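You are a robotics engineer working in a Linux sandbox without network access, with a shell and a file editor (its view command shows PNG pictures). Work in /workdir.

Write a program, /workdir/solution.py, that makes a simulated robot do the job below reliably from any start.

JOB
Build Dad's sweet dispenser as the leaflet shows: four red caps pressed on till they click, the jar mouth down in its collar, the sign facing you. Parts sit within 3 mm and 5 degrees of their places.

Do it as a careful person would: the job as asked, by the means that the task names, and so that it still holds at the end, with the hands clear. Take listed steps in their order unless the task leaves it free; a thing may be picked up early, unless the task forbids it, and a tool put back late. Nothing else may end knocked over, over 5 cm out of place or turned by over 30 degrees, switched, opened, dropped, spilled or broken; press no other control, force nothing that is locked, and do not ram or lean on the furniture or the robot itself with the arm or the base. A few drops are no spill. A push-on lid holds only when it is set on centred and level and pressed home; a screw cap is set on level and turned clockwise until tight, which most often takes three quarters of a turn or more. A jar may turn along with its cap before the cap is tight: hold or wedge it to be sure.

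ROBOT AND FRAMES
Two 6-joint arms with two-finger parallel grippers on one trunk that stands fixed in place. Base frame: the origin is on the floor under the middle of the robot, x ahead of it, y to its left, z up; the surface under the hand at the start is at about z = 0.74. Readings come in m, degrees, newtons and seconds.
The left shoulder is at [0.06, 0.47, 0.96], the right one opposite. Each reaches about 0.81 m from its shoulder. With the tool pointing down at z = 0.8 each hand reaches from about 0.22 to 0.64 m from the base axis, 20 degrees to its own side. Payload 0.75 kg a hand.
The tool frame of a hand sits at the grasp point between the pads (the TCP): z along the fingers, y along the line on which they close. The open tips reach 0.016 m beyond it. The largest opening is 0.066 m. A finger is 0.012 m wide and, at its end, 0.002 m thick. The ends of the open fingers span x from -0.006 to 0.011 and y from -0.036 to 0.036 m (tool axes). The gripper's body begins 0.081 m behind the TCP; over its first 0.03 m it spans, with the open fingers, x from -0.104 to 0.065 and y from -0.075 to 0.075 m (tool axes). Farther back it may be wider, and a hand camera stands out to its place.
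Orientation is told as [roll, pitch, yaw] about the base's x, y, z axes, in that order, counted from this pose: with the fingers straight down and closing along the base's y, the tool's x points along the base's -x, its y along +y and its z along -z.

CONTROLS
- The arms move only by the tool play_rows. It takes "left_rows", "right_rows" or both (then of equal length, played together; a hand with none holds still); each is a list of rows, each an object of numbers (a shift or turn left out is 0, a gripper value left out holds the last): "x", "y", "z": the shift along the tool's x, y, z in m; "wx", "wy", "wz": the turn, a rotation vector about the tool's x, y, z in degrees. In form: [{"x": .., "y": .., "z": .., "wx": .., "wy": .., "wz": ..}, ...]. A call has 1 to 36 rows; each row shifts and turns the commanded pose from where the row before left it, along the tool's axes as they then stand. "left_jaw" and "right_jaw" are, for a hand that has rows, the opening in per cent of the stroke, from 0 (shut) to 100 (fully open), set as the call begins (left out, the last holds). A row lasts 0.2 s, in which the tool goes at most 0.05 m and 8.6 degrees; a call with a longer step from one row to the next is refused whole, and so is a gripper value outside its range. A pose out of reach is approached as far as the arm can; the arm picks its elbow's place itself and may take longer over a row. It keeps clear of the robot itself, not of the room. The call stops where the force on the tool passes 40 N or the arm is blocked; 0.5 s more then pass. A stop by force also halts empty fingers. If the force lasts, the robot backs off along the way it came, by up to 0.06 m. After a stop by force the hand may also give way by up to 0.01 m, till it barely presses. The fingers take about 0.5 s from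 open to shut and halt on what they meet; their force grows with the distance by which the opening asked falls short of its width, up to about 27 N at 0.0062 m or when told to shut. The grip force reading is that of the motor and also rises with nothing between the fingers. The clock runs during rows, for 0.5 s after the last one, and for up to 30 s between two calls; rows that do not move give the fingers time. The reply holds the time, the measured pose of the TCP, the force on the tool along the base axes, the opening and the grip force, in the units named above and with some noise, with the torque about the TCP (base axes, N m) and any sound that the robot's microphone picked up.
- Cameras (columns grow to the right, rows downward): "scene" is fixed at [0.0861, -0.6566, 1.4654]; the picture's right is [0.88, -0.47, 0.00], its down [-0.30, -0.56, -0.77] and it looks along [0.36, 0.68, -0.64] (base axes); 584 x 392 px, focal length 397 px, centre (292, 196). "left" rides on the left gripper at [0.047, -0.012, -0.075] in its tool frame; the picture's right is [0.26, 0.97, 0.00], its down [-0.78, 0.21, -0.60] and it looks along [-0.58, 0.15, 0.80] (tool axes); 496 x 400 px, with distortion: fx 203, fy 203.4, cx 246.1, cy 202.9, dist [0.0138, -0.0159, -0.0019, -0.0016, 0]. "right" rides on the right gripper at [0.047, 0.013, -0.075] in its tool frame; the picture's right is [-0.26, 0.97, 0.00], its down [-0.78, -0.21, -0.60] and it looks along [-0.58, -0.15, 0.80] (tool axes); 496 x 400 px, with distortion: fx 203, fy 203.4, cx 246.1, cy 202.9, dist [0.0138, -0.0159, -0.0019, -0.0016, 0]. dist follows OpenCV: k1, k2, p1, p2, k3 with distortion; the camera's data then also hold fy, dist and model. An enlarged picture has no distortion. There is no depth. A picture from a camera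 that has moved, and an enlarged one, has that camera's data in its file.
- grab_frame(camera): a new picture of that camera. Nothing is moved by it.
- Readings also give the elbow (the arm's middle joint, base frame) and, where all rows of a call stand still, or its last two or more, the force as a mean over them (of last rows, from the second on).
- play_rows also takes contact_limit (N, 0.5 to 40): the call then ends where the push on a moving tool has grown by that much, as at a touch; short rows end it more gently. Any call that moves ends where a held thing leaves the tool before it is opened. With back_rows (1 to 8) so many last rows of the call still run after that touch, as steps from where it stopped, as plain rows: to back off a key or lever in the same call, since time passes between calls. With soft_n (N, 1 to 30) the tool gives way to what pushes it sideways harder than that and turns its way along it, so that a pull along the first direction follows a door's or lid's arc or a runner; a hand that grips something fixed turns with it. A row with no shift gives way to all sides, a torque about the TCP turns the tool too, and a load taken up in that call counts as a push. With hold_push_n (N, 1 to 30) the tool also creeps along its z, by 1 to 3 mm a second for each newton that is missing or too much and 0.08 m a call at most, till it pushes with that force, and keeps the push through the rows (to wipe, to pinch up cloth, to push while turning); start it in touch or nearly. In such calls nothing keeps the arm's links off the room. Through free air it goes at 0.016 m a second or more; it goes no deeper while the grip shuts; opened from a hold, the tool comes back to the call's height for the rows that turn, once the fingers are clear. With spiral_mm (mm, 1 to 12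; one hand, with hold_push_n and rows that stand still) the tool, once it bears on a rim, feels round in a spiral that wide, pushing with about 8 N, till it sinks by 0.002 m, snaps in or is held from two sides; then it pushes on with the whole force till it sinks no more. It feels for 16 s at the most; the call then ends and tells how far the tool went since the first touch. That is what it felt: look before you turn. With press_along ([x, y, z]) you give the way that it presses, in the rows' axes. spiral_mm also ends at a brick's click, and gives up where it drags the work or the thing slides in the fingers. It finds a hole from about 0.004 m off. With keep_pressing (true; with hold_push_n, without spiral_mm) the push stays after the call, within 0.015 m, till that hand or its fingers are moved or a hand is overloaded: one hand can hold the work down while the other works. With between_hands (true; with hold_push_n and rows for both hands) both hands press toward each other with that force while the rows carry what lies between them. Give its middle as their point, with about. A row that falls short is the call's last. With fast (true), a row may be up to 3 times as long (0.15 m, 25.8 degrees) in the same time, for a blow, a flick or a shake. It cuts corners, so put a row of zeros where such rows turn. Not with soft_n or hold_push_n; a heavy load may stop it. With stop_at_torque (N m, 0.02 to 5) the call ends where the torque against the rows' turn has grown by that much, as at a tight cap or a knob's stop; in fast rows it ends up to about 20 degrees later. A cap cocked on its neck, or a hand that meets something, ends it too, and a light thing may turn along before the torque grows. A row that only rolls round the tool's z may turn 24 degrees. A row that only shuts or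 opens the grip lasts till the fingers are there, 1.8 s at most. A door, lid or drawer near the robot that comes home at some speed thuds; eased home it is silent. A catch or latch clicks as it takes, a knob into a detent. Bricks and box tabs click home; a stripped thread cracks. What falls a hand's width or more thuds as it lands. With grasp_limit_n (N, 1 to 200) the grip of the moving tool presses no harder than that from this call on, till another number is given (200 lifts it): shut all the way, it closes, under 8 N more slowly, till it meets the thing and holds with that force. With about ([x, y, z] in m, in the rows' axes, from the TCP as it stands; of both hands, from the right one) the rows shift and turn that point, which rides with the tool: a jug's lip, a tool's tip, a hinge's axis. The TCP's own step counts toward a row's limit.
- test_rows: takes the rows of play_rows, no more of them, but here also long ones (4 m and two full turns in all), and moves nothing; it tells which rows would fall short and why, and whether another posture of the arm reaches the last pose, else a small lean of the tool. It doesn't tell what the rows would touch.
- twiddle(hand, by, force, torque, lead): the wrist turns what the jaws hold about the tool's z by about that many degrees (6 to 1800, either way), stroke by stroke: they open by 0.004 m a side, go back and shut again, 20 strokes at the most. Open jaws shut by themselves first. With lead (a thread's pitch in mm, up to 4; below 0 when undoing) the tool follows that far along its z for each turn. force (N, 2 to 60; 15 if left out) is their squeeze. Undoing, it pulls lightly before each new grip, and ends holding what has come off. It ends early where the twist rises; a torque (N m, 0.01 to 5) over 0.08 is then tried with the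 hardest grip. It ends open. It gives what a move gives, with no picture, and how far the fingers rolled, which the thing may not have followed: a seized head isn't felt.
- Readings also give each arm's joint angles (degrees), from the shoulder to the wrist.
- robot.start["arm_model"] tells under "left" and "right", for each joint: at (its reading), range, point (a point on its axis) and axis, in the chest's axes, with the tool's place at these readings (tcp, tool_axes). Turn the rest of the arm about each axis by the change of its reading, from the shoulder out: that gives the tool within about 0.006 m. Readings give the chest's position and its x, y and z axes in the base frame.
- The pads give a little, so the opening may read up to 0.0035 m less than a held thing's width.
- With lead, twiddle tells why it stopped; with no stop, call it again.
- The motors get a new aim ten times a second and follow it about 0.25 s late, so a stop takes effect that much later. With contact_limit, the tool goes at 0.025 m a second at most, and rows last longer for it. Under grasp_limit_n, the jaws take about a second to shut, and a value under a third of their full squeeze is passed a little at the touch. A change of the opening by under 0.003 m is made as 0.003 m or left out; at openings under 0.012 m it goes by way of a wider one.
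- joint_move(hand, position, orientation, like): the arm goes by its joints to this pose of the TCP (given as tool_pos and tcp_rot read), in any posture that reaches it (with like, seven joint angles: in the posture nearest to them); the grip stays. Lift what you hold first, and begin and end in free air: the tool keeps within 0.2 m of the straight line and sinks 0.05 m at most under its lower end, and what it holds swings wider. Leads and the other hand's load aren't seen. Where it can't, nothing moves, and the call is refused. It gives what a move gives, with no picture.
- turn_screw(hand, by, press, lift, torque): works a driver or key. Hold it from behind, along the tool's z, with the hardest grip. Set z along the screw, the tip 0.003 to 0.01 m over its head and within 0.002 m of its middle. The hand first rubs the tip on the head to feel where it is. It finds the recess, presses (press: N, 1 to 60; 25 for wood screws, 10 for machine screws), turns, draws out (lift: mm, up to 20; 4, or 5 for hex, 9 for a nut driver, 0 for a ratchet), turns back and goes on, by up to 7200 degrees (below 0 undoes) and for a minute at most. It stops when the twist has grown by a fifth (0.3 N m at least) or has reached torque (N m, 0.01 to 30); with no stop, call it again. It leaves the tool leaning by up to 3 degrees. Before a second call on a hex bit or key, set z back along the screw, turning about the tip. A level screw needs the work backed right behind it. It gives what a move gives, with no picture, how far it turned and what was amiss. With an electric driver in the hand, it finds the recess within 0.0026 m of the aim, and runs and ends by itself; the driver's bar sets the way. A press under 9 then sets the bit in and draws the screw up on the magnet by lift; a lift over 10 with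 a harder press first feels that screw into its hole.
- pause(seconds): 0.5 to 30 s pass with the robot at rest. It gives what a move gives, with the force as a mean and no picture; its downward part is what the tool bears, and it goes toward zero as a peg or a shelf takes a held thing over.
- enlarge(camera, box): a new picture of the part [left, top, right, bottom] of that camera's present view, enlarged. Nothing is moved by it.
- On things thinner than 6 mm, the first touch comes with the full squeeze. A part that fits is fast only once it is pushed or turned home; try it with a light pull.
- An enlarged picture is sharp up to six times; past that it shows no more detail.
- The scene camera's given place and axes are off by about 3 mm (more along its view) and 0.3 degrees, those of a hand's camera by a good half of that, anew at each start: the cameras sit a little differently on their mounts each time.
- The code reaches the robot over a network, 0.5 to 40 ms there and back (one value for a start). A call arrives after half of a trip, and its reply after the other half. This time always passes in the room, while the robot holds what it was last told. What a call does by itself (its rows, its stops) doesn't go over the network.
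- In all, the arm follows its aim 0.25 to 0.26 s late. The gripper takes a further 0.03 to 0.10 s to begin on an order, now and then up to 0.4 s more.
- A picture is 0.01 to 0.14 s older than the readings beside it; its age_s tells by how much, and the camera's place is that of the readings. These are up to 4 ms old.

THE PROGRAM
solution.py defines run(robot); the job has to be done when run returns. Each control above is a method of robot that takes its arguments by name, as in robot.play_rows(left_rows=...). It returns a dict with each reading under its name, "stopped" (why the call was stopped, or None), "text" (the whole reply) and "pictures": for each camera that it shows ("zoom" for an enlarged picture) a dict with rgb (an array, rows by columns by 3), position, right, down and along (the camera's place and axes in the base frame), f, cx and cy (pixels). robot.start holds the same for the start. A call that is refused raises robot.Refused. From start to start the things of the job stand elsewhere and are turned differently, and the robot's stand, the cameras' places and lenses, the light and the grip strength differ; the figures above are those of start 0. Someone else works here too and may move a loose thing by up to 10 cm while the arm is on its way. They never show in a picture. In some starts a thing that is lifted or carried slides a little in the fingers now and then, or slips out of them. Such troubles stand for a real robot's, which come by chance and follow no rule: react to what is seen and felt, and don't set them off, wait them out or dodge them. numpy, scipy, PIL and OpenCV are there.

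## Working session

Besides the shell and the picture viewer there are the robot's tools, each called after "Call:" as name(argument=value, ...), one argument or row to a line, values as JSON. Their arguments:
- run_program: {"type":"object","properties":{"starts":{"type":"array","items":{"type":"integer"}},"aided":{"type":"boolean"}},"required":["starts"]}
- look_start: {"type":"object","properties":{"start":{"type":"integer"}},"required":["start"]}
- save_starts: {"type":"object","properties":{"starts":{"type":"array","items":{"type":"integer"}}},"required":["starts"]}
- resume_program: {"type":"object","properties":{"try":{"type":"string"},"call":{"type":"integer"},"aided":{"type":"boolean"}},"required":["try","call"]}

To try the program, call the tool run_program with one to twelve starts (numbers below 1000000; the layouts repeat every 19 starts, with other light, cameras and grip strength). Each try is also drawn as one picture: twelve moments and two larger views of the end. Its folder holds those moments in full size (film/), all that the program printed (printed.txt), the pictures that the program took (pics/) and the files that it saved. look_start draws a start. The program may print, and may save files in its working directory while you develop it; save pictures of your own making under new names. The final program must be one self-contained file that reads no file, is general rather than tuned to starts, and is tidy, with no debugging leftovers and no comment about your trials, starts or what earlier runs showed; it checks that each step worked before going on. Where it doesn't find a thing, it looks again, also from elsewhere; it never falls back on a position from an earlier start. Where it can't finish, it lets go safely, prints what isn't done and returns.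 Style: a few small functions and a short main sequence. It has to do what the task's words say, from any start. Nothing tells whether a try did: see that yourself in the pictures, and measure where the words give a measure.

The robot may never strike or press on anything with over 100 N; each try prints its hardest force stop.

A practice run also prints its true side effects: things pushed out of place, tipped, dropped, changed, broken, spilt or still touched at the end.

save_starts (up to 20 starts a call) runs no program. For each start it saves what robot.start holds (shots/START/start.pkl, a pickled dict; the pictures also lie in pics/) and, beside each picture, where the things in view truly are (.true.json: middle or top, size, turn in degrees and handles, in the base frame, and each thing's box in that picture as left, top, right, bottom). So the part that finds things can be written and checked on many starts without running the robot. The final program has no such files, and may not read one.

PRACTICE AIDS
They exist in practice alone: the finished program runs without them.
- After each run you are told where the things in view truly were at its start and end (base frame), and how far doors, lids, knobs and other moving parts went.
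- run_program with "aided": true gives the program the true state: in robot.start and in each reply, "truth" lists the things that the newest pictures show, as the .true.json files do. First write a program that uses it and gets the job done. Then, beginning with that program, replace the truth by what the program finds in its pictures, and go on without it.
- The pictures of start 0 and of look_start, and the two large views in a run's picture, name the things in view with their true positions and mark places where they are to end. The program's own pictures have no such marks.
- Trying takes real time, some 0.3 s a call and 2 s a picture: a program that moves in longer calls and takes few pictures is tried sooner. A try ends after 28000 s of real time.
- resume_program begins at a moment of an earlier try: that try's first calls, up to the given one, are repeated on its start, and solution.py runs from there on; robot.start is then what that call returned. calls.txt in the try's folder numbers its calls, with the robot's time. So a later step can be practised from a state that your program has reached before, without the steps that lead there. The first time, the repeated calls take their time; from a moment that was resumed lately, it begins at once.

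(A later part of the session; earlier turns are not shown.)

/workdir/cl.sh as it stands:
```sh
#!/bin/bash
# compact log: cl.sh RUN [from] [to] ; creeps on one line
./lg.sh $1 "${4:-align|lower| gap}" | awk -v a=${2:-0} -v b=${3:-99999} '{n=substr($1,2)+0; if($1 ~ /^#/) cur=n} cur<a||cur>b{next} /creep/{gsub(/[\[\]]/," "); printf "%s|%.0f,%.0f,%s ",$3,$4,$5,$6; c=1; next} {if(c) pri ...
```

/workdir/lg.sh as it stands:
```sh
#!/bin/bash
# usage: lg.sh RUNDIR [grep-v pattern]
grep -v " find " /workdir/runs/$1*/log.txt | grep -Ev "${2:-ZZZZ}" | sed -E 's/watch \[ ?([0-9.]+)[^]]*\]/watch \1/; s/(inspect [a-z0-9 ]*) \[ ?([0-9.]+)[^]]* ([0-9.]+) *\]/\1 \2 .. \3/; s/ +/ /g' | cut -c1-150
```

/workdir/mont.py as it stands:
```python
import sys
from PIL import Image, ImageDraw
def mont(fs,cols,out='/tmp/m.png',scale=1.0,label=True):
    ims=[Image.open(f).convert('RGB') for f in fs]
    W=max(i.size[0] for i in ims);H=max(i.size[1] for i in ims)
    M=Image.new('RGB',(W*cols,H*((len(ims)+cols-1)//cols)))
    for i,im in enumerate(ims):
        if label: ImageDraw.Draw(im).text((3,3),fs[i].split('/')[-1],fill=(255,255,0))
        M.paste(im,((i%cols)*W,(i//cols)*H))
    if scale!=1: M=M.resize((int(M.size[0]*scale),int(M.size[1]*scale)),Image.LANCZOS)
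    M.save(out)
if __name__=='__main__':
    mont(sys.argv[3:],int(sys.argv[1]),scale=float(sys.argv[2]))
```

```bash
cd /workdir; ls runs/044_start106 | head -30; ls runs/044_start106/v | tail -30; cat dev/harness.py | head -120; cat dev/full.py; cat res.sh
```

```text
calls.txt
film
film.png
log.txt
moves.txt
pics
printed.txt
solution.py
state_acrylic_pane.pkl
state_back_panel.pkl
state_base.pkl
state_cap_1.pkl
state_cap_2.pkl
state_cap_3.pkl
state_cap_4.pkl
state_chute.pkl
state_drum.pkl
state_jar.pkl
state_left_side_board.pkl
state_right_side_board.pkl
state_survey.pkl
state_top_plate.pkl
v
963.jpg
963.pkl
965.jpg
965.pkl
967.jpg
967.pkl
969.jpg
969.pkl
971.jpg
971.pkl
973.jpg
973.pkl
975.jpg
975.pkl
977.jpg
977.pkl
979.jpg
979.pkl
981.jpg
981.pkl
983.jpg
983.pkl
985.jpg
985.pkl
987.jpg
987.pkl
989.jpg
989.pkl
991.jpg
991.pkl
import pickle,time,os,sys,traceback
import numpy as np, cv2
import core
from core import *
np.set_printoptions(precision=1,suppress=True,linewidth=200)
class Rec:
    def __init__(s,robot):
        s.robot=robot; s.start=robot.start; s.Refused=robot.Refused; s.n=0; s.truth={}; s.note(robot.start); s.log=[]
    def note(s,r):
        tr=r.get('truth')
        if tr: s.truth=tr['things'] if isinstance(tr,dict) else tr
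    def __getattr__(s,n):
        if n.startswith('__'): raise AttributeError(n)
        def f(**k):
            r=getattr(s.robot,n)(**k); s.n+=1; s.note(r); return r
        return f
_log=None
def log(*a):
    global _log
    if _log is None or _log.name!=os.path.abspath('log.txt'): _log=open(os.path.abspath('log.txt'),'a')
    print(*a,file=_log,flush=True)
def overlay(view,things,others=None,scale=1):
    im=cv2.resize(np.clip(255*(view.rgb/255.)**.8,0,255).astype('u1'),None,fx=scale,fy=scale,interpolation=cv2.INTER_CUBIC)
    for t in things:
        e=Edges(view,t,others or things)
        if len(e.ids)<5: continue
        e.measure(1.2)
        for p,a in zip(e.pixels,e.support): cv2.circle(im,tuple(np.round((p+0.5)*scale*16-8).astype(int)),9,(0,255,0) if a>0.5 else (255,0,255),-1,cv2.LINE_AA,4)
    return im
# ---- logging of notes, views, checkpoints
VIEWS=[]; CUR={}
def install_hooks(R,b,keep=True):
    os.makedirs('v',exist_ok=True); CUR.update(R=R,b=b,view=None)
    def flush():
        while VIEWS:
            v=VIEWS.pop(); ts=[]
            for t in b.known():
                n=Thing(t.name,t.kind); n.put(CUR['poses'].get(t.name,t.pose)); ts.append(n)
            cv2.imwrite('v/%03d.jpg'%v.n,np.hstack([np.clip(255*(v.rgb/255.)**.8,0,255).astype('u1'),overlay(v,ts)])[...,::-1],[1,92])
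            if keep: pickle.dump(dict(tag=str(v.n),arm=v.hand,rgb=v.rgb,f=v.f,centre=v.centre,pose=v.pose,fingers=[T for _,T in v.fingers],other=[T for _,T in v.other_arm],truth=v.truth,tool=v.tool,gap=v.gap,prior=v.prior,post={t.name:t.pose for t in ts},load=v.load),open('v/%03d.pkl'%v.n,'wb'))
    CUR['flush']=flush; CUR['poses']={}
    if not hasattr(Arm,'_pic'): Arm._pic,Arm._play=Arm.picture,Arm.play
    def pic(a,*x,**k):
        v=Arm._pic(a,*x,**k); v.n,v.hand,v.truth,v.tool,v.gap=R.n,a.name,R.truth,a.pose,a.gap; v.prior={t.name:t.pose for t in b.known()}; v.load=a.load and a.load.name; VIEWS.append(v); return v
    def play(a,*x,**k):
        flush(); p0=a.pose
        try: Arm._play(a,*x,**k)
        finally:
            g=a.bound_for; print('#%d %s rows %d want'%(R.n,a.name[0],len(x[0])),(g-p0)[:3,3],'miss',(a.pose-g)[:3,3],'dq',a.told_joints-a.goal,'lag',a.command-a.told_joints,'h',''.join('-0+'[int(h)+1] for h in a.heading),'droop',a.droop,'slack',a.slack[:3],'gap %.1f'%a.gap,'F',np.array(a.reply[a.name+'_contact_force']),k or '',file=open('moves.txt','a'))
        extra=[l for l in a.reply['text'].split('\n') if not l.startswith(('time','left','right','chest','stops so far'))]
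        if any(extra): log('#%d TEXT'%R.n,*extra)
    Arm.picture,Arm.play=pic,play
    core.note=lambda *a:log('#%d'%R.n,*[np.round(x,1) if isinstance(x,(float,np.floating)) else x for x in a])
def save_state(tag):
    R,b=CUR['R'],CUR['b']; CUR['flush'](); nodes=[b.base]+b.trays+b.parts+b.arms+[a.hold for a in b.arms]
    st=dict(n=R.n,nodes=[(n.local,nodes.index(n.parent) if n.parent else None) for n in nodes],arms=[(a.errors,(a.command,a.droop,a.goal,a.heading,a.slack),a.mount,{k:v for k,v in a.lens.items()},nodes.index(a.load) if a.load else None,a.told,a.gap) for a in b.arms])
    pickle.dump(st,open('state_%s.pkl'%tag,'wb')); log('== state',tag,'call',R.n,'time',b.arms[0].reply['time'],b.arms[1].reply['time'],'cpu %.0f'%time.process_time())
def load_state(R,fn,start):
    st=pickle.load(open(fn,'rb')); R.n=st['n']; real=R.start; R.start=pickle.load(open(f'/workdir/shots/{start%19}/start.pkl','rb')); b=Bench(R); R.start=real
    nodes=[b.base]+b.trays+b.parts+b.arms+[a.hold for a in b.arms]
    for n,(l,p) in zip(nodes,st['nodes']): n.local,n.parent=l,None if p is None else nodes[p]
    for a,(e,aim,m,lens,ld,told,gap) in zip(b.arms,st['arms']):
        a.errors,(a.command,a.droop,a.goal,a.heading,a.slack),a.mount,a.lens,a.load,a.gap=e,(*aim,SLACK)[:5],m,lens,None if ld is None else nodes[ld],gap; a.set_told(told)
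        if 'left_tool_pos' in real: a.read(real)
    for p in b.parts:
        if p.parent is None and p.local is not None:
            for s in b.slots(p):
                if norm(six(inv(s.pose)@p.pose))<9: p.put(s.pose,s.parent); break
    return b
import sys; sys.path.insert(0,'/workdir/dev')
from harness import *
RESUME=None
def run(robot):
    R=Rec(robot); b=load_state(R,*RESUME) if RESUME else Bench(R); install_hooks(R,b); keep=core.Bench,core.persist
    def persist(bench,step,*parts):
        if RESUME and (step in(calibrate,survey) or step is bring_base and len(b.riding(b.base))>1): return
        todo=not parts or parts[0] in b.loose(); keep[1](bench,step,*parts)
        if todo and step is not calibrate: save_state({survey:'survey',bring_base:'base',review:'review'}.get(step) or parts[0].name.replace(' ','_'))
    core.Bench,core.persist=lambda r:b,persist
    try: core.run(R); log('LOOSE '+str([p.name for p in b.loose()]) if b.loose() else 'DONE')
    except Exception: log(traceback.format_exc()); print(traceback.format_exc()[-120:])
    core.Bench,core.persist=keep; CUR['flush']()
#!/bin/bash
# res.sh RUNDIR TAG : make solution.py resume from that state; prints the call number
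S=${1##*start}; sed "s#^RESUME=None#RESUME=(\"/workdir/runs/$1/state_$2.pkl\",$S)#" dev/full.py > solution.py; grep "== state $2 " runs/$1/log.txt
```

```bash
cd /workdir; grep -E "^#7(0[6-9]|[1-5][0-9]) " runs/044_start106/moves.txt | cut -c1-230; ./cl.sh 044_start96 747 900 "align" | cut -c1-200
```

```text
#707 r rows 20 want [-125.5 -393.1  103.8] miss [-0.9 -1.2  1.8] dq [-1.3 -0.8  0.3  1.1 -0.5 -1.3] lag [ 1.1 -0.1 -0.1 -1.2  0.5  0.7] h --+-+- droop [-0.1 -0.2 -0.4 -0.1  0.  -0.2] slack [0.2 0.6 0.5] gap 65.7 F [5.4 1.8 3.7] 
#709 l rows 37 want [ 142.3  373.9 -184.4] miss [ 0.5 -1.5 -1.2] dq [ 0.3  0.5  0.  -1.1  0.1  1.5] lag [-0.2 -0.2  0.5  0.7 -0.4 -0.8] h -++--+ droop [ 0.4 -0.1  0.1 -0.4 -0.3  0.3] slack [0.3 0.4 0.4] gap 65.9 F [0.8 1.  2.7] 
#711 l rows 5 want [ -7.4  -9.5 -12.3] miss [ 0.2 -0.6  0.9] dq [ 0.  -0.1  0.  -0.2  0.1 -0.1] lag [-0.2 -0.1  0.5  1.  -0.6 -1.4] h -++--- droop [ 0.1 -0.6  0.1  0.7 -0.4 -1.2] slack [0.3 0.4 0.4] gap 65.9 F [0.7 1.6 3.3] 
#712 l rows 4 want [-3.9 -5.7 -9.8] miss [ 0.4 -1.1  0.4] dq [-0.2 -0.2  0.1 -0.1 -0.3 -0.2] lag [ 0.1  0.1  0.4  0.9 -0.2 -0.6] h -++--+ droop [ 0.1 -0.6  0.1  0.9 -0.5 -1.2] slack [0.3 0.4 0.4] gap 65.9 F [1.8 1.  2.4] 
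#713 l rows 4 want [-2.7 -2.8 -5.8] miss [ 0.9 -0.7  0.6] dq [-0.2 -0.2  0.  -0.  -0.3 -0.2] lag [ 0.1  0.2  0.4  0.9 -0.1 -0.6] h -++--+ droop [ 0.2 -0.5  0.1  0.9 -0.3 -1.1] slack [0.2 0.5 0.3] gap 65.9 F [1.2 0.5 3.3] 
#714 l rows 4 want [-0.9  0.7 -0.6] miss [ 0.5 -1.1  0.5] dq [-0.2  0.1 -0.2  0.   0.2 -0.2] lag [ 0.6  0.   0.   0.9 -0.4 -0.5] h ++-0++ droop [ 0.2 -0.5  0.1  0.9 -0.2 -1. ] slack [0.2 0.6 0.3] gap 65.9 F [-5.4 -1.1  3.6] 
#715 l rows 3 want [ 0.3  0.1 -0.2] miss [ 0.4 -0.2  0.3] dq [ 0.  -0.   0.  -0.2  0.   0.2] lag [ 0.6  0.1  0.   1.1 -0.4 -0.7] h ++-0++ droop [ 0.3 -0.5  0.1  0.9 -0.3 -1. ] slack [0.2 0.6 0.2] gap 51.2 F [-4.2 -0.6  2.5] {'left
#716 l rows 9 want [ 0.  0. 35.] miss [ 0.9  0.4 -0.3] dq [ 0.1  0.1 -0.  -0.2 -0.2 -0.5] lag [ 0.4 -1.1  0.4  1.1 -0.2 -0.9] h 0-+++- droop [ 0.3 -0.5  0.1  0.9 -0.3 -1. ] slack [0.2 0.6 0.2] gap 51.2 F [ 6.3 -0.4 -5.7] 
#718 l rows 47 want [ -75.1 -375.8   21.5] miss [3.6 0.4 6.3] dq [ 0.1 -0.7  0.6  1.7 -0.  -1.2] lag [ 0.   0.7 -0.2 -0.6 -0.1  0.4] h -+++-- droop [ 0.3 -0.5  0.2  1.1 -0.2 -0.5] slack [0.2 0.6 0.2] gap 50.4 F [ 0.6 -2.   2.7] 
#719 r rows 25 want [  93.5  295.5 -286.8] miss [-12.5   7.3  -5.4] dq [ 1.7  0.8 -0.3 -0.8  0.4  0.8] lag [-0.3  0.4  0.2 -0.4  0.1 -0.1] h ++++-- droop [ 1.3  0.6 -0.6 -1.2  0.5  1. ] slack [0.2 0.6 0.5] gap 65.7 F [-1.7 -0.8  3
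#722 l rows 9 want [  5.1   1.  -27.6] miss [ 3.1 -0.2 -1.5] dq [ 0.4  0.4 -0.6 -0.6 -0.   0.6] lag [ 0.   0.3  0.5 -0.1 -0.1 -0.2] h ++++-- droop [ 0.2  0.1 -0.4 -0.6 -0.1  0.7] slack [0.2 0.6 0.2] gap 50.4 F [-0.1 -2.7  2.3] 
#725 l rows 4 want [ 0.2 -0.3  0.5] miss [-1.  -0.5 -4. ] dq [ 0.   0.3  0.  -0.1 -0.6  0.1] lag [-0.1  0.3  0.3 -0.3 -0.   0.2] h ++++-- droop [-0.2 -0.3  0.2 -0.1 -0.1  0.1] slack [0.2 0.6 0.2] gap 50.4 F [-0.8  3.1  2. ] 
#726 l rows 4 want [-0.4  0.5 -0.4] miss [ 0.4  0.4 -2.8] dq [ 0.   0.3  0.   0.3 -0.2  0. ] lag [-0.2  0.2  0.3 -0.6 -0.1  0.5] h ++++-- droop [-0.2 -0.3  0.2 -0.1 -0.1  0.1] slack [0.2 0.6 0.2] gap 50.4 F [-1.5  5.2  1.7] 
#727 l rows 4 want [-1.1  0.5 -1. ] miss [ 0.  -0.4 -0.1] dq [-0.   0.   0.1  0.3 -0.1  0.2] lag [-0.1  0.2  0.2 -0.7 -0.2  0.6] h ++++-- droop [-0.2 -0.3  0.2 -0.1 -0.1  0.1] slack [0.2 0.6 0.2] gap 50.4 F [ 0.5 -0.2  1.3] 
#728 l rows 4 want [-1.3  0.3 -1.1] miss [ 1.  -0.4  0.8] dq [-0.   0.   0.1  0.7 -0.  -0. ] lag [-0.1  0.3  0.1 -0.7 -0.3  0.5] h ++++-- droop [-0.2 -0.3  0.2 -0.1 -0.1  0.1] slack [0.2 0.6 0.2] gap 50.4 F [-0.7  2.1  2. ] 
#729 l rows 4 want [-1.4  0.  -1.2] miss [ 1.4 -0.   1.1] dq [ 0.   0.  -0.   0.6  0.2 -0. ] lag [-0.1  0.4  0.1 -0.6 -0.4  0.3] h ++++-- droop [-0.2 -0.3  0.2 -0.1 -0.1  0.1] slack [0.2 0.6 0.2] gap 50.4 F [-0.9  3.3  2.1] 
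#730 l rows 4 want [-1.3 -0.6 -1.1] miss [ 0.9 -0.3 -0.5] dq [ 0.   0.2 -0.1  0.4  0.1  0.1] lag [-0.1  0.3  0.2 -0.4 -0.3  0. ] h ++++-- droop [-0.2 -0.3  0.2 -0.1 -0.1  0.1] slack [0.2 0.6 0.2] gap 50.4 F [-0.6  2.1  2.8] 
#731 l rows 4 want [-0.8 -0.4 -0.6] miss [0.8 0.2 0.5] dq [ 0.  -0.   0.1  0.4  0.  -0. ] lag [-0.1  0.4  0.1 -0.3 -0.1 -0.2] h ++++-- droop [-0.2 -0.3  0.2 -0.1 -0.1  0.1] slack [0.2 0.6 0.2] gap 50.4 F [-0.6  1.5  2.1] 
#732 l rows 4 want [-0.4  0.3 -0.4] miss [ 1.   1.4 -1.3] dq [-0.   0.3 -0.1  0.3  0.5 -0.2] lag [-0.1  0.2  0.3 -0.2 -0.6 -0.4] h ++++-- droop [-0.2 -0.3  0.2 -0.1 -0.1  0.1] slack [0.2 0.6 0.2] gap 50.4 F [-2.5  6.6  4.4] 
#733 l rows 4 want [-0.7 -1.3 -0.6] miss [1.2 1.  0.5] dq [-0.   0.1  0.   0.5  0.4 -0.5] lag [-0.1  0.3  0.3 -0.4 -0.8 -0.2] h ++++-- droop [-0.2 -0.3  0.2 -0.1 -0.1  0.1] slack [0.2 0.6 0.2] gap 50.4 F [-1.9  6.7  5.9] 
#734 l rows 14 want [-1.3 -1.8 -1.1] miss [ 2.2 -1.1  1.3] dq [ 0.1  0.1 -0.1  0.8 -0.  -0.4] lag [-0.2  0.3  0.4 -1.  -0.3  0.2] h ++++-- droop [-0.2 -0.3  0.2 -0.1 -0.1  0.1] slack [0.2 0.6 0.2] gap 50.4 F [ 1.3 -3.5  3.8] 
#735 l rows 26 want [-1.9  0.2 -1.6] miss [1.4 0.5 1.5] dq [-0.  -0.1  0.1  0.7  0.3  0.1] lag [-0.2  0.3  0.3 -1.4 -0.2  0.6] h ++++-- droop [-0.2 -0.3  0.2 -0.1 -0.1  0.1] slack [0.2 0.6 0.2] gap 50.4 F [-0.7 -2.9  4.9] 
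#736 l rows 26 want [-2.7  1.2 -2.3] miss [2.4 0.4 2.4] dq [ 0.1 -0.1 -0.1  0.7  0.5  0.8] lag [-0.2  0.4  0.4 -1.2 -0.4  0.1] h ++++-- droop [-0.2 -0.3  0.2 -0.1 -0.1  0.1] slack [0.2 0.6 0.2] gap 50.4 F [0.5 1.  4.7] 
#737 l rows 26 want [-2.5  0.1 -2.1] miss [ 3.4 -0.4  2. ] dq [ 0.1  0.1 -0.1  1.2  0.2 -0.1] lag [-0.3  0.4  0.4 -1.4 -0.5  0.2] h ++++-- droop [-0.2 -0.3  0.2 -0.1 -0.1  0.1] slack [0.2 0.6 0.2] gap 50.4 F [-0.7 -1.8  6.2] 
#740 l rows 3 want [-2.2 -0.2 -1.9] miss [ 2.6 -0.8  2.7] dq [-0.  -0.   0.1  1.5  0.2 -0. ] lag [-0.2 -0.2  0.2 -0.3  0.1  0. ] h ++++-- droop [-0.2 -0.3  0.2 -0.1 -0.1  0.1] slack [0.2 0.6 0.2] gap 50.4 F [ 1.  -2.2  0. ] 
#741 l rows 4 want [ 0. -0.  4.] miss [ 0.8  0.9 -2.2] dq [ 0.   0.4 -0.1  0.3  0.2  0.3] lag [-0.2 -1.2  0.5 -0.4 -0.3  0.2] h 0-+-++ droop [-0.2 -0.3  0.2 -0.1 -0.1  0.1] slack [0.2 0.6 0.2] gap 50.4 F [  2.4 -10.3  -6.5] 
#742 l rows 5 want [-1.5  0.3 11. ] miss [-0.5  0.7 -2.2] dq [-0.1  0.3 -0.1  0.1  0.2  0.1] lag [ 0.1 -1.1  0.5 -0.1 -0.4 -0.3] h +-++-- droop [-0.2 -0.3  0.2 -0.1 -0.1  0.1] slack [0.2 0.6 0.2] gap 50.4 F [  3.6 -11.1  -5.3] 
#745 l rows 5 want [ 0.2 -0.9 10.7] miss [ 0.3  2.  -4.2] dq [-0.1  0.5  0.2  0.7  0.2 -0.4] lag [ 0.1 -1.3 -0.2 -0.7 -0.3  0.8] h 0---++ droop [-0.2 -0.3  0.2 -0.1 -0.1  0.1] slack [0.2 0.6 0.2] gap 50.4 F [-0.4  0.  -6.2] 
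#746 l rows 3 want [-0.3 -2.   4.2] miss [ 0.3  1.4 -4.1] dq [-0.1  0.5  0.2  0.9 -0.  -0.1] lag [-0.2 -0.2  0.2 -0.3  0.1 -0.1] h 0---++ droop [-0.2 -0.3  0.2 -0.1 -0.1  0.1] slack [0.2 0.6 0.2] gap 50.4 F [ 0.7 -2.6 -0.3] 
#747 l rows 5 want [-10.1   1.4  12.3] miss [-0.  -0.3 -3.6] dq [-0.1  0.6 -0.1  0.6  0.   0.1] lag [-0.3 -1.4  0.6 -0.7 -0.1  0.4] h --+-++ droop [-0.2 -0.3  0.2 -0.1 -0.1  0.1] slack [0.2 0.6 0.2] gap 50.4 F [  3.1 -10.1  -5.7] 
#748 l rows 40 want [-29.1 429.3 304.3] miss [0. 0. 0.] dq [0. 0. 0. 0. 0. 0.] lag [-0.8 -0.2 -0.1  0.8  0.6 -0.5] h +-+-++ droop [-0.2 -0.4  0.3 -0.4 -0.1  0.1] slack [0.2 0.7 0.3] gap 50.3 F [ 5.1 -2.4  3.5] 
#749 r rows 3 want [ 2.3 -0.1  2.1] miss [-2.4  0.4 -1.7] dq [ 0.1  0.5 -0.1 -0.   0.5  0. ] lag [-0.4 -0.4 -0.1 -0.3 -0.3  0.2] h ++++-- droop [-0.4 -0.2 -0.3 -0.4  0.1  0.3] slack [0.2 0.6 0.5] gap 65.7 F [-4.7 -1.9 -0.6] 
#750 r rows 4 want [0. 0. 0.] miss [ 0.2 -0.   0.2] dq [-0.  -0.1  0.1  0.1 -0.1 -0.1] lag [-0.4 -0.3 -0.1 -0.4 -0.2  0.3] h 000000 droop [-0.4 -0.2 -0.3 -0.4  0.1  0.3] slack [0.2 0.6 0.5] gap 65.7 F [-3.4 -1.6 -0.4] 
#751 r rows 25 want [ -77.9 -302.   291.9] miss [-0.4 -3.5  2.1] dq [-1.7 -0.9  0.2  0.8 -0.6 -0.6] lag [ 1.1  0.  -1.  -1.3  0.5  1.2] h ----++ droop [-0.4 -0.2 -0.3 -0.4 -0.1  0.3] slack [0.2 0.6 0.5] gap 65.7 F [ 0.9  0.5 -3.6]
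#752 r rows 3 want [0. 0. 0.] miss [ 0.1 -0.1  0.2] dq [-0. -0. -0. -0. -0. -0.] lag [ 1.1  0.1 -1.  -1.2  0.5  1.2] h ----++ droop [ 1.2  0.7 -0.6 -1.3  0.5  0.9] slack [0.2 0.6 0.5] gap 65.7 F [ 0.7  0.3 -3.2] {'right_jaw': 100.
#753 l rows 3 want [0. 0. 0.] miss [-1.4 -1.2 -0.1] dq [ 0.8 -0.5  0.4 -1.3 -0.3  1. ] lag [-1.   0.1 -0.2  0.9  0.2 -0.9] h +-+-++ droop [-0.2 -0.4  0.3 -0.4 -0.1  0.1] slack [0.2 0.7 0.3] gap 50.3 F [ 2.9 -1.7  0.5] 
#754 l rows 3 want [0. 0. 0.] miss [ 0.  -0.4 -0. ] dq [-0.   0.  -0.  -0.1 -0.   0.1] lag [-1.   0.1 -0.2  1.   0.2 -1. ] h 000000 droop [-0.2 -0.4  0.3 -0.4 -0.1  0.1] slack [0.2 0.7 0.3] gap 60.3 F [ 2.4 -1.7  2.9] {'left_jaw':
#755 l rows 4 want [ 0. -0. -0.] miss [-0.9 -3.5 -0.3] dq [ 0.2 -0.   0.1 -1.3 -0.   1.2] lag [-1.2  0.1 -0.3  0.9  0.2 -0.8] h 000-0+ droop [-0.2 -0.4  0.3 -0.4 -0.1  0.1] slack [0.2 0.7 0.3] gap 60.3 F [ 5.6 -1.   4.2] 
#756 l rows 3 want [-0.3  2.2 -0.1] miss [ 0.3 -2.1  0.2] dq [-0.1  0.  -0.  -0.5 -0.1 -0.1] lag [-1.1  0.1 -0.3  0.8  0.2 -0.8] h 000-0+ droop [-0.4 -0.4  0.2  0.2  0.  -0.3] slack [0.2 0.7 0.3] gap 65.9 F [-0.4  1.4 -1.3] {'left
#757 l rows 13 want [ -45.1  -56.5 -142. ] miss [-1.7  1.4 -1. ] dq [-0.1 -0.9  0.8 -0.  -0.6 -0.1] lag [-0.5  1.2 -0.4  0.3  0.6 -0.3] h -+++-- droop [-0.4 -0.4  0.2  0.2  0.  -0.3] slack [0.2 0.7 0.3] gap 65.9 F [ 1.1 -0.4  3.2]
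#759 l rows 17 want [ 20.4 152.5  -6. ] miss [ 0.6 -1.3 -2.9] dq [ 0.1  1.5 -0.2 -0.5  0.5  0.7] lag [-0.2 -0.3 -0.7  0.8  0.1 -0.8] h ++--++ droop [-0.3  0.5 -0.6  0.3  0.6 -0.2] slack [0.2 0.7 0.3] gap 65.9 F [-1.8 -2.5 -1.1] 
#747 inspect jar 7.4 . 3.5 [ 0.3 1.2 -0.4 0.4 0.2 -0.6]
== state jar call 747 time 1410.4 1447.9 cpu 98
#747 plan dish left True 4.4 [ -3.4 -3.4 24.9 -54.3 131 19.7]
#750 look dish 6.9 [ 1.2 0.8 0.4 0 -0.2 0 ]
#754 grasp dish [0 -0.6 0.5 0.1 0 -0.1]
#755 gap 50.5 54 [ 0.6 -1 0.3]
#761 in hand [1.7 6.1 6.6 5.9 6.1 6.6 6.6] [-0.8 -0.5 -6.5 -0.7 0.4 0.4]
#761 watch 2 7.9 [-0.8 -0.9 -7.3 -0.4 -0.3 0.3] at [-19.1 -11.9 43.3 1.3 1 0.6] rise 44.2
#762 lower 17.0 [-1.5 0.4 15.1 0.1 0.2 0.3]
#764 in hand [8.1] [-0.2 -0.1 1 0 0.3 0 ]
#764 watch 2 8.4 [-0.2 0 0.5 0.1 0 -0.1] at [-1.5 0.9 14.8 -0.4 0.2 0.2] rise 15.0
#765 lower 25.0 [-0.3 0.8 22.8 -0.2 0.2 -0.1]
#765 STUCK the dish does not go in
#773 plan dish left False 10.7 [ -1.5 -0.2 18.8 -54.5 131.2 19.2]
#776 in hand [8.2] [-0.3 0.1 0.2 0.4 -0.8 -0.3]
#777 lower 12.0 [ 0 -1.3 12.2 0 0.1 0.1]
12.2|0,-1,12.2 7.4|0,-1,7.4 3.2|0,-1,3.2 2.6|0,0,2.6 2.5|0,2,2.5 1.5|0,1,1.5 0.7|0,1,1.3 -0.1|0,0,0.3 -0.9|0,0,0.3 -1.7|0,1,0 -2.5|0,1,0 -3.3|0,1,0 -4.1|0,1,0 
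#793 plan dish left True 4.4 [ -2.4 4.1 24.9 71.6 124 -26.1]
#795 look dish 6.6 [ 0.6 -1.2 0.4 -0.3 -0.5 -0.6]
#798 grasp dish [ 0 0.5 -0.1 0.2 0.2 0 ]
#799 gap 51.2 54 [0 -0.2 0.2]
#800 STUCK no clear way for the left arm
#806 plan dish left False 10.2 [ -2.3 4 25.3 71.6 124.1 -26 ]
#808 in hand [3.6 6.6 6.2 6.6] [-12.7 0 1 -0.5 19 0.6]
#809 lower 12.0 [ 2.3 -1.4 13.6 -0.3 -0.2 -0.3]
13.6|2,-1,13.6 10.3|2,-1,10.3 10.0|2,-1,10 8.9|2,0,8.9 6.5|2,1,7.4 3.8|2,1,6.7 2.4|2,1,6.6 
#819 plan dish left True 4.4 [ 3.4 -3.4 24.9 -144.5 59.8 52.6]
#822 look dish 6.8 [-4.9 12.4 0.2 0.1 -0.1 0.7]
#822 STUCK the dish does not stand as planned
#849 plan dish left True 4.4 [ -4.1 2.4 24.9 36.4 136 -13.3]
#851 look dish 7.3 [ 2 -1.2 0.3 0 -0.4 1 ]
#855 grasp dish [ 0.4 0.6 -0.3 -0.1 -0.2 -0.1]
#856 gap 51.2 54 [-1.2 0 -0.5]
#862 in hand [4.3 6.6 6.6 6.6 6.6 6.5 6.7] [-0.3 0.7 -5.7 -1.7 0.3 1.4]
#862 watch 2 7.4 [-0.3 0.9 -5.7 -1.9 0.3 1.4] at [-12 19 43.4 3.2 -1.4 0.3] rise 45.0
#863 lower 17.0 [ 1.6 -4.8 18.7 -0.6 -0.4 0 ]
#865 in hand [8.8] [ 0.3 -0.6 -0.1 -0.6 -1.2 0.7]
#865 watch 2 9.1 [ 0.3 -1.1 0.4 -0.7 -1.3 0.9] at [ 1.7 -5.1 18 -0.4 -1.7 -0.4] rise 18.8
#866 lower 25.0 [-1.8 3.8 21.4 0.5 0.1 0 ]
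#866 STUCK the dish does not go in
#874 plan dish left False 10.7 [ -1 1.2 20.1 35.2 137.8 -17.2]
#876 in hand [8.2] [-0.3 0 0.7 -0.3 -0.7 0.2]
#877 lower 12.0 [-2 -4.8 8.5 -0.7 0 0.2]
8.5|-2,-5,8.5 7.7|-1,0,7.7 7.4|0,1,7.4 5.7|0,2,5.7 2.6|0,-1,2.6 1.5|0,-1,1.5 0.5|0,1,0.5 -0.4|0,0,-0.4 -1.2|1,0,-0.4 -2.0|1,0,-0.4 -2.8|1,0,-0.4 -3.6|1,0,-0.4 -4.4|1,0,-0.4 
#893 plan dish left True 4.4 [ -4.6 -1.2 24.9 -18.3 139 6.7]
#895 look dish 7.9 [ 1 1.3 0.1 0.3 0.1 -1.3]
#898 grasp dish [-0.7 -0.5 -0.8 0.2 0.1 0.1]
#899 gap 51.5 54 [ 0.9 -0.5 0 ]
```

```bash
cd /workdir; ls runs/044_start106/v | grep jpg | awk -F. '$1>706 && $1<760' | tr '\n' ' '; python3 mont.py 3 0.55 runs/044_start106/v/710.jpg runs/044_start106/v/720.jpg runs/044_start106/v/721.jpg runs/044_start106/v/738.jpg runs/044_start106/v/739.jpg runs/044_start106/v/743.jpg runs/044_start106/v/744.jpg
```

```text
710.jpg 720.jpg 721.jpg 723.jpg 724.jpg 738.jpg 739.jpg 743.jpg 744.jpg 758.jpg 
```

View /tmp/m.png

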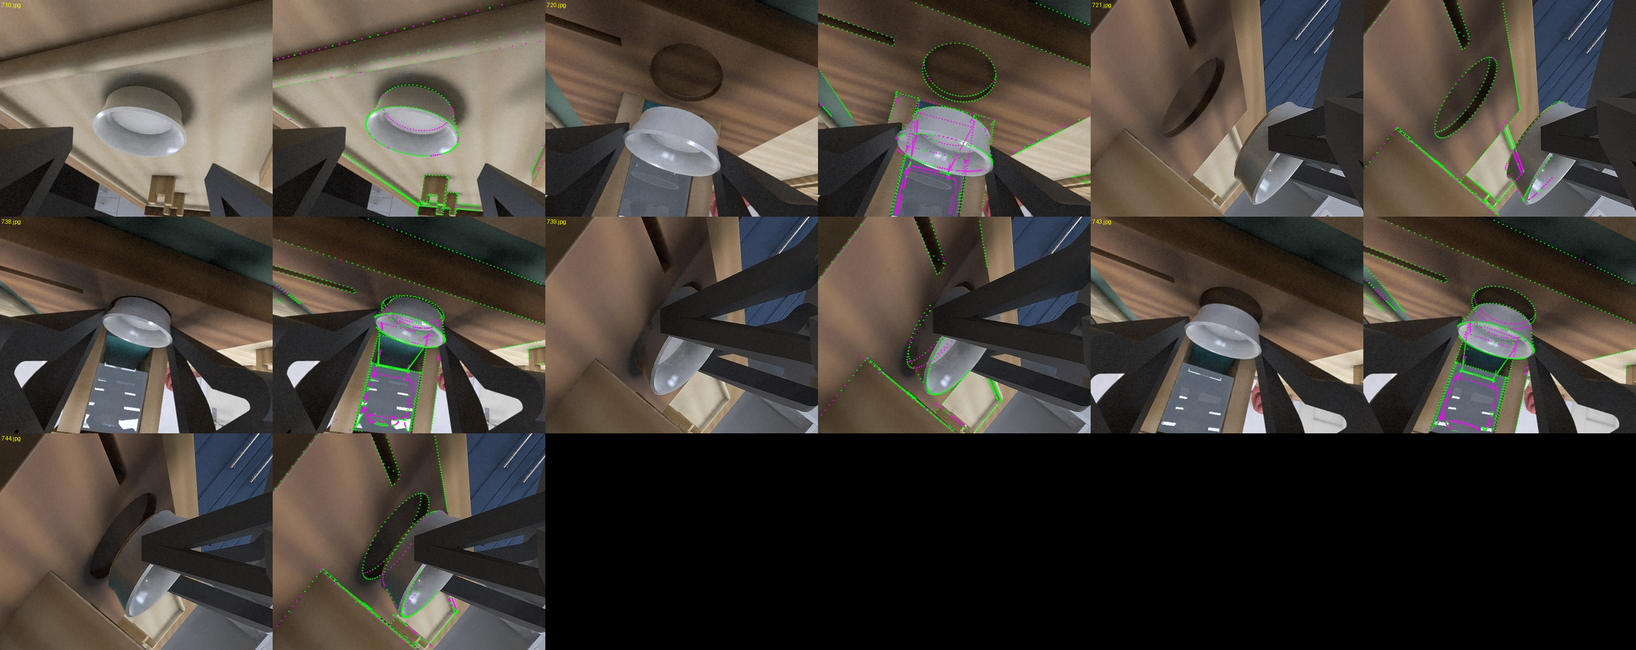

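```bash
cd /workdir; for d in runs/043_* runs/044_*; do echo "== $d"; awk '/plan dish/{p=1} /plan sign/{p=0} p' $d/log.txt | grep -E "plan dish| gap | watch |inspect|STUCK" | head -9 | sed -E 's/ +/ /g; s/\[ /[/g' | cut -c1-120; done
```

```text
== runs/043_start76
#901 plan dish left True 5.2 [0. -4.8 24.9 -104.1 104.1 37.9]
#908 gap 51.7 54 [-0.9 0.6 -0.5]
#914 watch 2 8.7 [-1. -0.8 0. 0.2 -0.5 0.2] at [-8.9 -14.8 37.6 0.8 1.5 0. ] rise 38.5
#917 watch 2 8.7 [0.5 -0.4 -1. 0.1 0.3 -0.1] at [1.8 0.4 16.2 -0.3 0.1 0.3] rise 16.3
#933 watch 2 8.8 [0. 0.1 0.3 -0.9 0.5 0.6] at [-0.1 0.9 0.8 -1. 1.9 0.3] rise 1.8
#935 watch 2 8.9 [0. 0. -0. -0. -0.1 -0.1] at [-0. 0.9 0.8 -0.9 1.9 0.4] rise 1.8
#941 inspect dish [8.2] [-0.1 0.6 0.3 0.1 0.8 -0.1]
== runs/043_start78
#658 plan dish left True 4.3 [0. 4.8 24.9 104.1 104.1 -37.9]
#666 gap 51.9 54 [0.8 0. -0.1]
#672 watch 2 9.1 [-0.9 -0. -0.7 -0.5 0.2 0.5] at [5.3 10.1 46.1 -0.7 -0.9 0.6] rise 46.6
#675 watch 2 8.9 [0.2 0.1 -0.4 -0.1 0.2 0.1] at [1.2 0.1 16.4 0.1 0.1 0.2] rise 16.5
#689 watch 2 8.6 [-0.1 -0.2 0.1 1. -1.1 -0.9] at [0.3 -0.2 1.4 -0.7 1.4 0.2] rise 2.2
#696 watch 2 8.5 [0.1 -0. -0.1 0. 0. 0. ] at [-0.4 -0.5 1.4 -0.8 1.3 -0.1] rise 2.1
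#702 inspect dish [8.] [0.1 -1.1 0.3 -0.1 -1. -0.3]
== runs/043_start80
#719 plan dish left True 4.1 [1.2 4.6 24.9 118.9 91.2 -43.3]
#726 gap 52.1 54 [-0.8 0. -0. ]
#732 watch 2 9.0 [-1.5 0.7 -2.4 -0.8 -0.5 0.8] at [10.1 11.7 39.1 -0.6 -2. 0.2] rise 39.9
#735 watch 2 8.9 [-0.1 0.2 0.3 -0.1 -0.1 0.2] at [-0.5 -2.8 19.2 -0.2 0. -0.2] rise 19.3
#754 watch 2 8.8 [-0.1 -0.2 0. 0.1 -0.2 -0.1] at [-0.9 0.2 1.8 0.4 -0.3 -0. ] rise 2.1
#760 watch 2 9.0 [0. -0. -0.1 0.1 -0. -0.1] at [0.1 -1.1 2.2 -0.1 -0.9 0.2] rise 2.7
#766 inspect dish [8. 5.7 1.4 1.2] [0.1 -1.1 0.4 -0.3 -0.8 0.3]
== runs/043_start82
#719 plan dish left True 4.1 [1.2 4.6 24.9 118.9 91.2 -43.3]
#727 gap 51.8 54 [0.7 0.1 -0.2]
#733 watch 2 8.8 [0.3 -1.2 -4.9 1.6 1.2 -1.5] at [10. 13.2 39.8 1.2 -0.1 0.8] rise 40.4
#736 watch 2 8.9 [-0.1 0. 0.2 -0. -0.3 0.1] at [2.5 -0.6 15.8 -0.2 0.2 0.4] rise 15.9
#752 watch 2 8.8 [0.1 0.1 0.2 -0.2 -0.4 0. ] at [-0.8 -0.8 3.9 0. 0.5 0.5] rise 4.2
#757 watch 2 8.8 [-0. -0.2 -0.3 -0.1 0.4 0.1] at [-0.8 -0.5 23.7 -0.5 0.3 -0. ] rise 24.0
#775 watch 2 8.7 [-0. 0.2 0. 0.2 0.1 -0.3] at [0.3 0.2 3.4 0.4 0.1 0.3] rise 3.6
#783 watch 2 8.7 [-0.1 -0.1 -0.1 -0. 0.4 -0. ] at [0.4 -0.4 3.3 0.8 0.5 -0.1] rise 3.7
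#789 inspect dish [7.6 5.8 1.6 1.3] [0.8 1. 0.8 -0.2 -0.4 -0.4]
== runs/043_start84
#685 plan dish left True 4.6 [3.4 -3.4 24.9 -144.5 59.8 52.6]
#692 gap 51.0 54 [-0.3 0.2 0.1]
#698 watch 2 8.9 [0.3 -0.1 -4.2 -0. -1.3 0.1] at [12.1 -16.4 41.4 -0.6 1.6 0.4] rise 42.2
#701 watch 2 8.9 [0.2 -0.2 -0.5 0.2 0.1 -0.1] at [-1.9 -1.1 16.6 0.3 -0.4 0.3] rise 16.8
#715 watch 2 9.0 [0. 0. 0. 0.3 -0.3 -0.2] at [0.5 0.5 2.8 1. -1.2 -0.3] rise 3.5
#722 watch 2 8.9 [0.1 -0.1 -0.2 0. -0.3 0. ] at [0.3 1.3 2.9 0.9 -0.8 0.2] rise 3.4
#728 inspect dish [8.4] [-0.4 0.8 0.3 -0.6 0.6 0.1]
== runs/043_start86
#804 plan dish left True 3.8 [4. -7. 22.5 -76.4 -132.3 -20.5]
#811 gap 51.2 54 [-0.2 0.3 -0.2]
#817 watch 2 9.3 [1.7 -1. -1.6 2.3 0.5 1.3] at [3.3 -12.5 38.4 -1.9 4. 0.3] rise 40.5
#820 watch 2 9.2 [-0. 0. 0.1 0.1 -0. -0. ] at [2. 3.8 20.4 0.5 0.1 0.3] rise 20.6
#835 watch 2 9.4 [-0.1 0. 0.1 -0.1 0.2 -0.1] at [1.2 1. 1. -0.5 -0.5 0. ] rise 1.3
#837 watch 2 9.4 [-0. 0. 0.1 -0. 0. -0. ] at [1.2 1. 1. -0.5 -0.5 -0. ] rise 1.3
#843 inspect dish [9.4] [0.9 0.4 0.5 -1. 0.6 -0.1]
== runs/043_start88
#658 plan dish left True 4.1 [-3.4 -3.4 24.9 -54.3 131. 19.7]
#667 gap 52.1 54 [-0.1 0.6 -0.5]
#673 watch 2 9.1 [-0.3 0.8 -0.9 -0.8 -0.2 0.6] at [-15.6 -10.5 39.4 1.9 1.3 0.2] rise 40.5
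#676 watch 2 9.0 [-0. 0.2 0.1 -0.6 0.3 0.5] at [-1.9 3.7 17.4 0.4 0.8 -0.1] rise 17.8
#692 watch 2 9.0 [0.3 -0.3 -0.5 0.2 0.3 -0.2] at [0.9 -2.3 1.4 -1.8 0.8 -0.2] rise 2.3
#697 watch 2 8.6 [-0. -0. 0. -0.1 -0.4 0. ] at [-0.1 -1. 1.3 -0.5 1.1 -0.1] rise 1.8
#703 inspect dish [8.1] [-0.1 -1. 0.4 0.7 0.6 -0.3]
== runs/043_start93
#689 plan dish left True 4.1 [-4.1 -2.4 24.9 -36.4 136. 13.3]
#696 gap 51.8 54 [1.4 -0.4 -0.4]
#701 watch 2 9.0 [-1.1 0.4 -2.8 -1.1 -0.6 0.9] at [-16.5 -0.7 42.3 2.6 0.7 0.4] rise 43.6
#704 watch 2 8.5 [-0.1 0. -0.1 0.6 -0.6 -0.5] at [-1.8 0.2 16.7 -0.3 -1.1 -0. ] rise 17.3
#722 watch 2 8.5 [0.1 0. -0.5 0.1 0.7 -0. ] at [0.2 -1.1 2. -0.4 -0.9 -0.4] rise 2.5
#728 watch 2 8.2 [0.1 0. -0.3 0.3 0.5 -0.1] at [0.2 -1.1 2. -0.3 -0.8 -0.1] rise 2.5
#734 inspect dish [8.6] [-0.1 -0.9 0.1 1. 0.4 0.6]
== runs/044_start100
#802 plan dish left True 4.5 [1.2 4.6 24.9 118.9 91.2 -43.3]
#809 gap 51.6 54 [0.7 -0.3 -0.6]
#815 watch 2 8.7 [-1.4 -0.2 -0.4 -0.6 -0.7 0.5] at [13.1 18. 55.3 -1.6 -1.3 -0.3] rise 56.3
#818 watch 2 8.3 [0.3 0.1 -0.3 -0.3 0.6 0.4] at [0.1 0.3 17.3 0.5 -0.7 -0. ] rise 17.7
#830 watch 2 7.7 [0.2 -0.4 -0.7 0.4 -0.1 -0.2] at [-0.5 0.5 0.6 0.6 -0.1 -0.4] rise 0.9
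#832 watch 2 8.0 [-0. -0. 0. 0. -0. 0.] at [-0.5 0.5 0.6 0.6 -0.1 -0.4] rise 0.9
#838 inspect dish [8.2] [-0.5 -0.9 0. -0.2 -0.5 -0.2]
== runs/044_start102
#697 plan dish left True 4.1 [1.2 4.6 24.9 118.9 91.2 -43.3]
#704 gap 51.5 54 [-0.6 0.1 -0.1]
#710 watch 2 8.7 [0.2 0.2 -0.7 0.4 1.1 -0.4] at [9.3 10.8 41.2 -0.1 0.1 0.4] rise 41.3
#713 watch 2 8.7 [-0. 0.1 0.2 -0.3 0.1 -0. ] at [-2.3 -0.5 20.6 0.2 -0.2 0.1] rise 20.7
#726 watch 2 8.2 [-0.1 -0.2 0.2 0.3 0. -0.1] at [-0.6 1.5 2. 1.4 -0.9 -0.1] rise 2.8
#729 watch 2 8.2 [0. 0.2 -0.1 -0.1 0. 0.1] at [-0.2 -0.1 0.9 0.9 -1.2 -0.4] rise 1.6
#735 inspect dish [8.1] [0.3 0. 0.3 -0.3 -0.8 -0.1]
== runs/044_start104
#763 plan dish left True 4.3 [0. -4.8 24.9 -104.1 104.1 37.9]
#770 gap 51.9 54 [-0.9 1.1 -0.2]
#776 watch 2 8.2 [-1.3 -0.6 -2.3 -0.5 -0.2 0.7] at [-8.7 -17.2 39.8 -0.2 1.6 0.6] rise 40.5
#779 watch 2 8.5 [0. 0. -0. -0.1 0.2 0. ] at [-0.6 0.6 14.6 -0.5 -0.1 0.3] rise 14.9
#795 watch 2 8.4 [-0.1 -0. 0. 0. 0.1 -0.1] at [0.5 0.8 1.4 -1. 0.2 -0.3] rise 1.8
#802 watch 2 8.3 [-0. -0.1 -0.1 -0. -0. -0.1] at [-0.1 0.3 1.4 -1.3 0.2 0.3] rise 2.0
#808 inspect dish [8.3] [-0.1 1. 0.8 1. 1.4 0.1]
== runs/044_start106
#706 plan dish left True 4.4 [2.4 4.1 24.9 132.4 76.4 -48.2]
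#715 gap 51.2 54 [0.4 -0.2 0.3]
#721 watch 2 6.6 [-3.6 0. -1.5 -1.2 2.6 1.2] at [2.4 5.4 44.5 -0.1 -1.5 0.2] rise 45.2
#724 watch 2 6.8 [0.3 0.2 -0.9 -0.9 0.4 0.7] at [-0.9 -2.1 14.8 0.3 -1.5 0.6] rise 15.5
#739 watch 2 8.8 [0.5 0.1 -1.6 -2.9 -3.1 2.4] at [1.2 -1.5 3.5 -3.8 -3.9 0.1] rise 6.0
#744 watch 2 9.0 [-0.7 0.2 1. 0.1 -0.4 0.1] at [1. -0.3 14.3 -0.4 -0.1 -0.3] rise 14.6
#745 STUCK the dish does not go in
#748 STUCK the dish has slipped out of the fingers
#823 STUCK the dish is not to be found
== runs/044_start108
#676 plan dish left True 7.7 [2.4 -4.1 24.9 -132.4 76.4 48.2]
#685 gap 51.2 54 [0.2 0.3 0.2]
#691 watch 2 8.5 [-0.5 -0.4 -2. -0.3 -1.2 0.3] at [4.3 -8.6 42.4 1.8 1.7 0.1] rise 43.6
#694 watch 2 8.6 [-0. -0.1 -0.1 0.1 -0.1 -0.2] at [1.6 -0.7 19.6 0.3 0.1 0.4] rise 19.8
#709 watch 2 8.5 [0.3 0. -0.4 -0.2 0. 0.1] at [0.6 0.4 0.9 0.9 0.3 0.4] rise 1.4
#711 watch 2 8.5 [-0.1 0.1 0.2 -0.2 -0.1 -0.1] at [0.5 0.5 1. 1. 0.4 0.7] rise 1.4
#717 inspect dish [8.6] [0.6 0.4 0.6 0.3 1.2 -0.1]
== runs/044_start109
#672 plan dish left True 4.5 [-1.2 -4.6 24.9 -88.3 115. 32.1]
#680 gap 51.3 54 [-0.6 0.9 -0.6]
#685 watch 2 7.8 [-0.4 -1. -5.8 -0.1 1.3 0.6] at [-9.3 -18.9 40.4 -1.1 1.5 0.9] rise 41.4
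#688 watch 2 8.2 [0.4 -0.2 0.5 0.3 -2.2 -0.3] at [2.5 0.1 17.3 1.6 -1. -0.1] rise 18.1
#702 watch 2 8.4 [-0.1 0.1 0.1 0.1 -0.3 -0.1] at [1. 0.3 3.4 1.6 -0.9 0.2] rise 4.2
#707 watch 2 8.1 [-0. -0.1 0. -0. 0. 0.1] at [0.4 -0.4 16.7 0.2 0. -0.4] rise 16.9
#725 watch 2 8.3 [-0.1 0. -0. -0. -0.2 -0. ] at [0.1 -0.4 3.6 -0.6 -0.1 0. ] rise 3.9
#733 watch 2 8.2 [0. 0.1 -0.1 -0. -0.1 -0.1] at [0.7 0.5 3.9 -0.1 0.1 0. ] rise 3.9
#739 inspect dish [8.2] [0.2 0.6 0.2 0.1 1. 0.3]
== runs/044_start110
#695 plan dish left True 4.6 [2.4 -4.1 24.9 -132.4 76.4 48.2]
#703 gap 52.4 54 [-0.1 1.1 -0.1]
#709 watch 2 8.5 [-0.9 -1.2 -1.7 -1.3 -0.7 0.9] at [6.8 -15.3 45. -0.4 2.8 1.1] rise 46.3
#712 watch 2 8.6 [-0. 0.2 0.3 -0.4 0.4 0.4] at [-2.7 -0.4 17.1 -0.5 0.1 0.4] rise 17.3
#728 watch 2 8.5 [0. 0.2 0.1 -0. 0.1 -0.2] at [-0.2 1.3 1.5 -0.4 -0.8 0.2] rise 2.0
#736 watch 2 8.4 [-0.1 -0.3 -0.2 0.1 -2.9 -0.1] at [-0.2 1.8 1.5 1. 0.5 -0.1] rise 2.0
#742 inspect dish [8.5] [-0.4 1.2 0.7 0.4 0.1 0.3]
== runs/044_start111
#653 plan dish left True 4.5 [1.2 4.6 24.9 118.9 91.2 -43.3]
#661 gap 52.5 54 [-1.2 -0.6 -0.2]
#667 watch 2 8.3 [0.1 0.2 -1.4 -0.3 -0.8 0.3] at [10.2 9.7 42.3 -1.3 -0.7 1.1] rise 42.9
#670 watch 2 8.1 [0.3 -0.1 -0.6 0.6 -0.1 -0.5] at [-3.6 -2.3 20. -0.4 0.8 -0.2] rise 20.5
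#687 watch 2 8.6 [-0.2 0.2 0.6 -0.9 -0.7 0.7] at [-0.8 -1.4 1.4 -0.1 -0.9 -0.2] rise 1.9
#690 watch 2 8.2 [-0.1 -0.1 -0.1 -0.1 -0.5 -0. ] at [0.2 -0.7 0.4 -0.2 -0.9 0.4] rise 0.9
#696 inspect dish [8.2] [0.1 -0.7 0.4 -0.1 -0.8 0.2]
== runs/044_start113
#838 plan dish left False 9.1 [1. -0. 25.9 0. 170. -0. ]
#845 gap 52.0 54 [0.1 0.4 -0.3]
#873 plan dish right True 4.2 [2.4 -4.1 24.9 -132.4 76.4 48.2]
#880 gap 52.0 54 [0.6 2.2 1. ]
#885 watch 2 8.7 [-0.9 -0.2 -2.6 0.4 -0.7 -0.5] at [9.6 -10.9 47.1 0.5 0.4 -1.3] rise 47.4
#888 watch 2 9.0 [0. 0. 0.1 0.1 0.2 0.1] at [-4.9 1.2 23.6 -0.1 0.5 -0.1] rise 23.8
#899 watch 2 8.1 [-0.1 -0.2 0.2 0.5 -0. -0.3] at [0.8 0.8 0.7 -0.3 -1.4 -0.4] rise 1.3
#901 watch 2 8.1 [0. -0.1 -0.1 0.1 0. 0. ] at [0.9 0.8 0.7 -0.3 -1.4 -0.4] rise 1.3
#907 inspect dish [8.3] [-0.2 0.7 0.4 0.3 -1. 0.1]
== runs/044_start96
#747 plan dish left True 4.4 [-3.4 -3.4 24.9 -54.3 131. 19.7]
#755 gap 50.5 54 [0.6 -1. 0.3]
#761 watch 2 7.9 [-0.8 -0.9 -7.3 -0.4 -0.3 0.3] at [-19.1 -11.9 43.3 1.3 1. 0.6] rise 44.2
#764 watch 2 8.4 [-0.2 -0. 0.5 0.1 -0. -0.1] at [-1.5 0.9 14.8 -0.4 0.2 0.2] rise 15.0
#765 STUCK the dish does not go in
#773 plan dish left False 10.7 [-1.5 -0.2 18.8 -54.5 131.2 19.2]
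#793 plan dish left True 4.4 [-2.4 4.1 24.9 71.6 124. -26.1]
#799 gap 51.2 54 [-0. -0.2 0.2]
#800 STUCK no clear way for the left arm
== runs/044_start98
```

```bash
cd /workdir; ./cl.sh 044_start98 85 135 "align" | cut -c1-200; cat dev/st.py; ls runs/044_start98/v | grep jpg | awk -F. '$1>85 && $1<125' | tr '\n' ' '
```

```text
#97 STUCK no grip takes the chute to its place
#104 STUCK no grip takes the chute to its place
#129 STUCK no grip takes the chute to its place
import sys; sys.path.insert(0,'/workdir/dev')
from harness import *
from dry import Fake
def st(run,tag):
    s=int(run.split('start')[1]); R=Rec(Fake(s%19)); R.start={}; return load_state(R,f'/workdir/runs/{run}/state_{tag}.pkl',s)
093.jpg 095.jpg 097.jpg 112.jpg 114.jpg 116.jpg 119.jpg 121.jpg 123.jpg 
```

```bash
cd /workdir; python3 mont.py 2 0.8 runs/044_start98/v/112.jpg runs/044_start98/v/114.jpg runs/044_start98/v/116.jpg runs/044_start98/v/097.jpg; grep -n "" runs/044_start98/log.txt | sed -n 1,200p | grep -E "chute|state" | cut -c1-200 | head -20; grep -i -E "moved|someone" runs/044_start98/printed.txt | head
```

```text
6:#40   find chute 0.97 [545.3 126.2 746.    0.    0.  -89.9] [0.  9.7 9.7 9.7 9.7]
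19:== state survey call 53 time 109.9 150.4 cpu 38
40:== state base call 81 time 109.9 190.8 cpu 42
41:#81 plan chute left True 7.8 [   0.     3.2   22.4 -104.1  104.1   37.9]
42:#84   look chute 1.1 [-1.5  0.7 -0.1 -0.1  0.1  0.2]
43:#84 STUCK the chute is not where it was
44:#97   find chute 0.11 [548.6 131.  746.    0.    0.  -93.7] [0.  1.1 0.9 0.9]
45:#97   find chute 0.98 [535.9 188.7 746.    0.    0.1 -87.8] [0.  9.8 9.8 9.8 9.8]
46:#97 STUCK no grip takes the chute to its place
47:#104 STUCK no grip takes the chute to its place
52:#116   find chute 0.97 [535.2 188.5 745.9   0.    0.1 -87.7] [0.  9.7 9.7 9.7]
65:#129 STUCK no grip takes the chute to its place
66:#136 STUCK no grip takes the chute to its place
67:#142 STUCK no grip takes the chute to its place
68:#148 STUCK no grip takes the chute to its place
69:LOOSE ['chute', 'right side board', 'left side board', 'drum', 'acrylic pane', 'back panel', 'top plate', 'cap 1', 'cap 2', 'cap 3', 'cap 4', 'jar', 'dish', 'sign']
```

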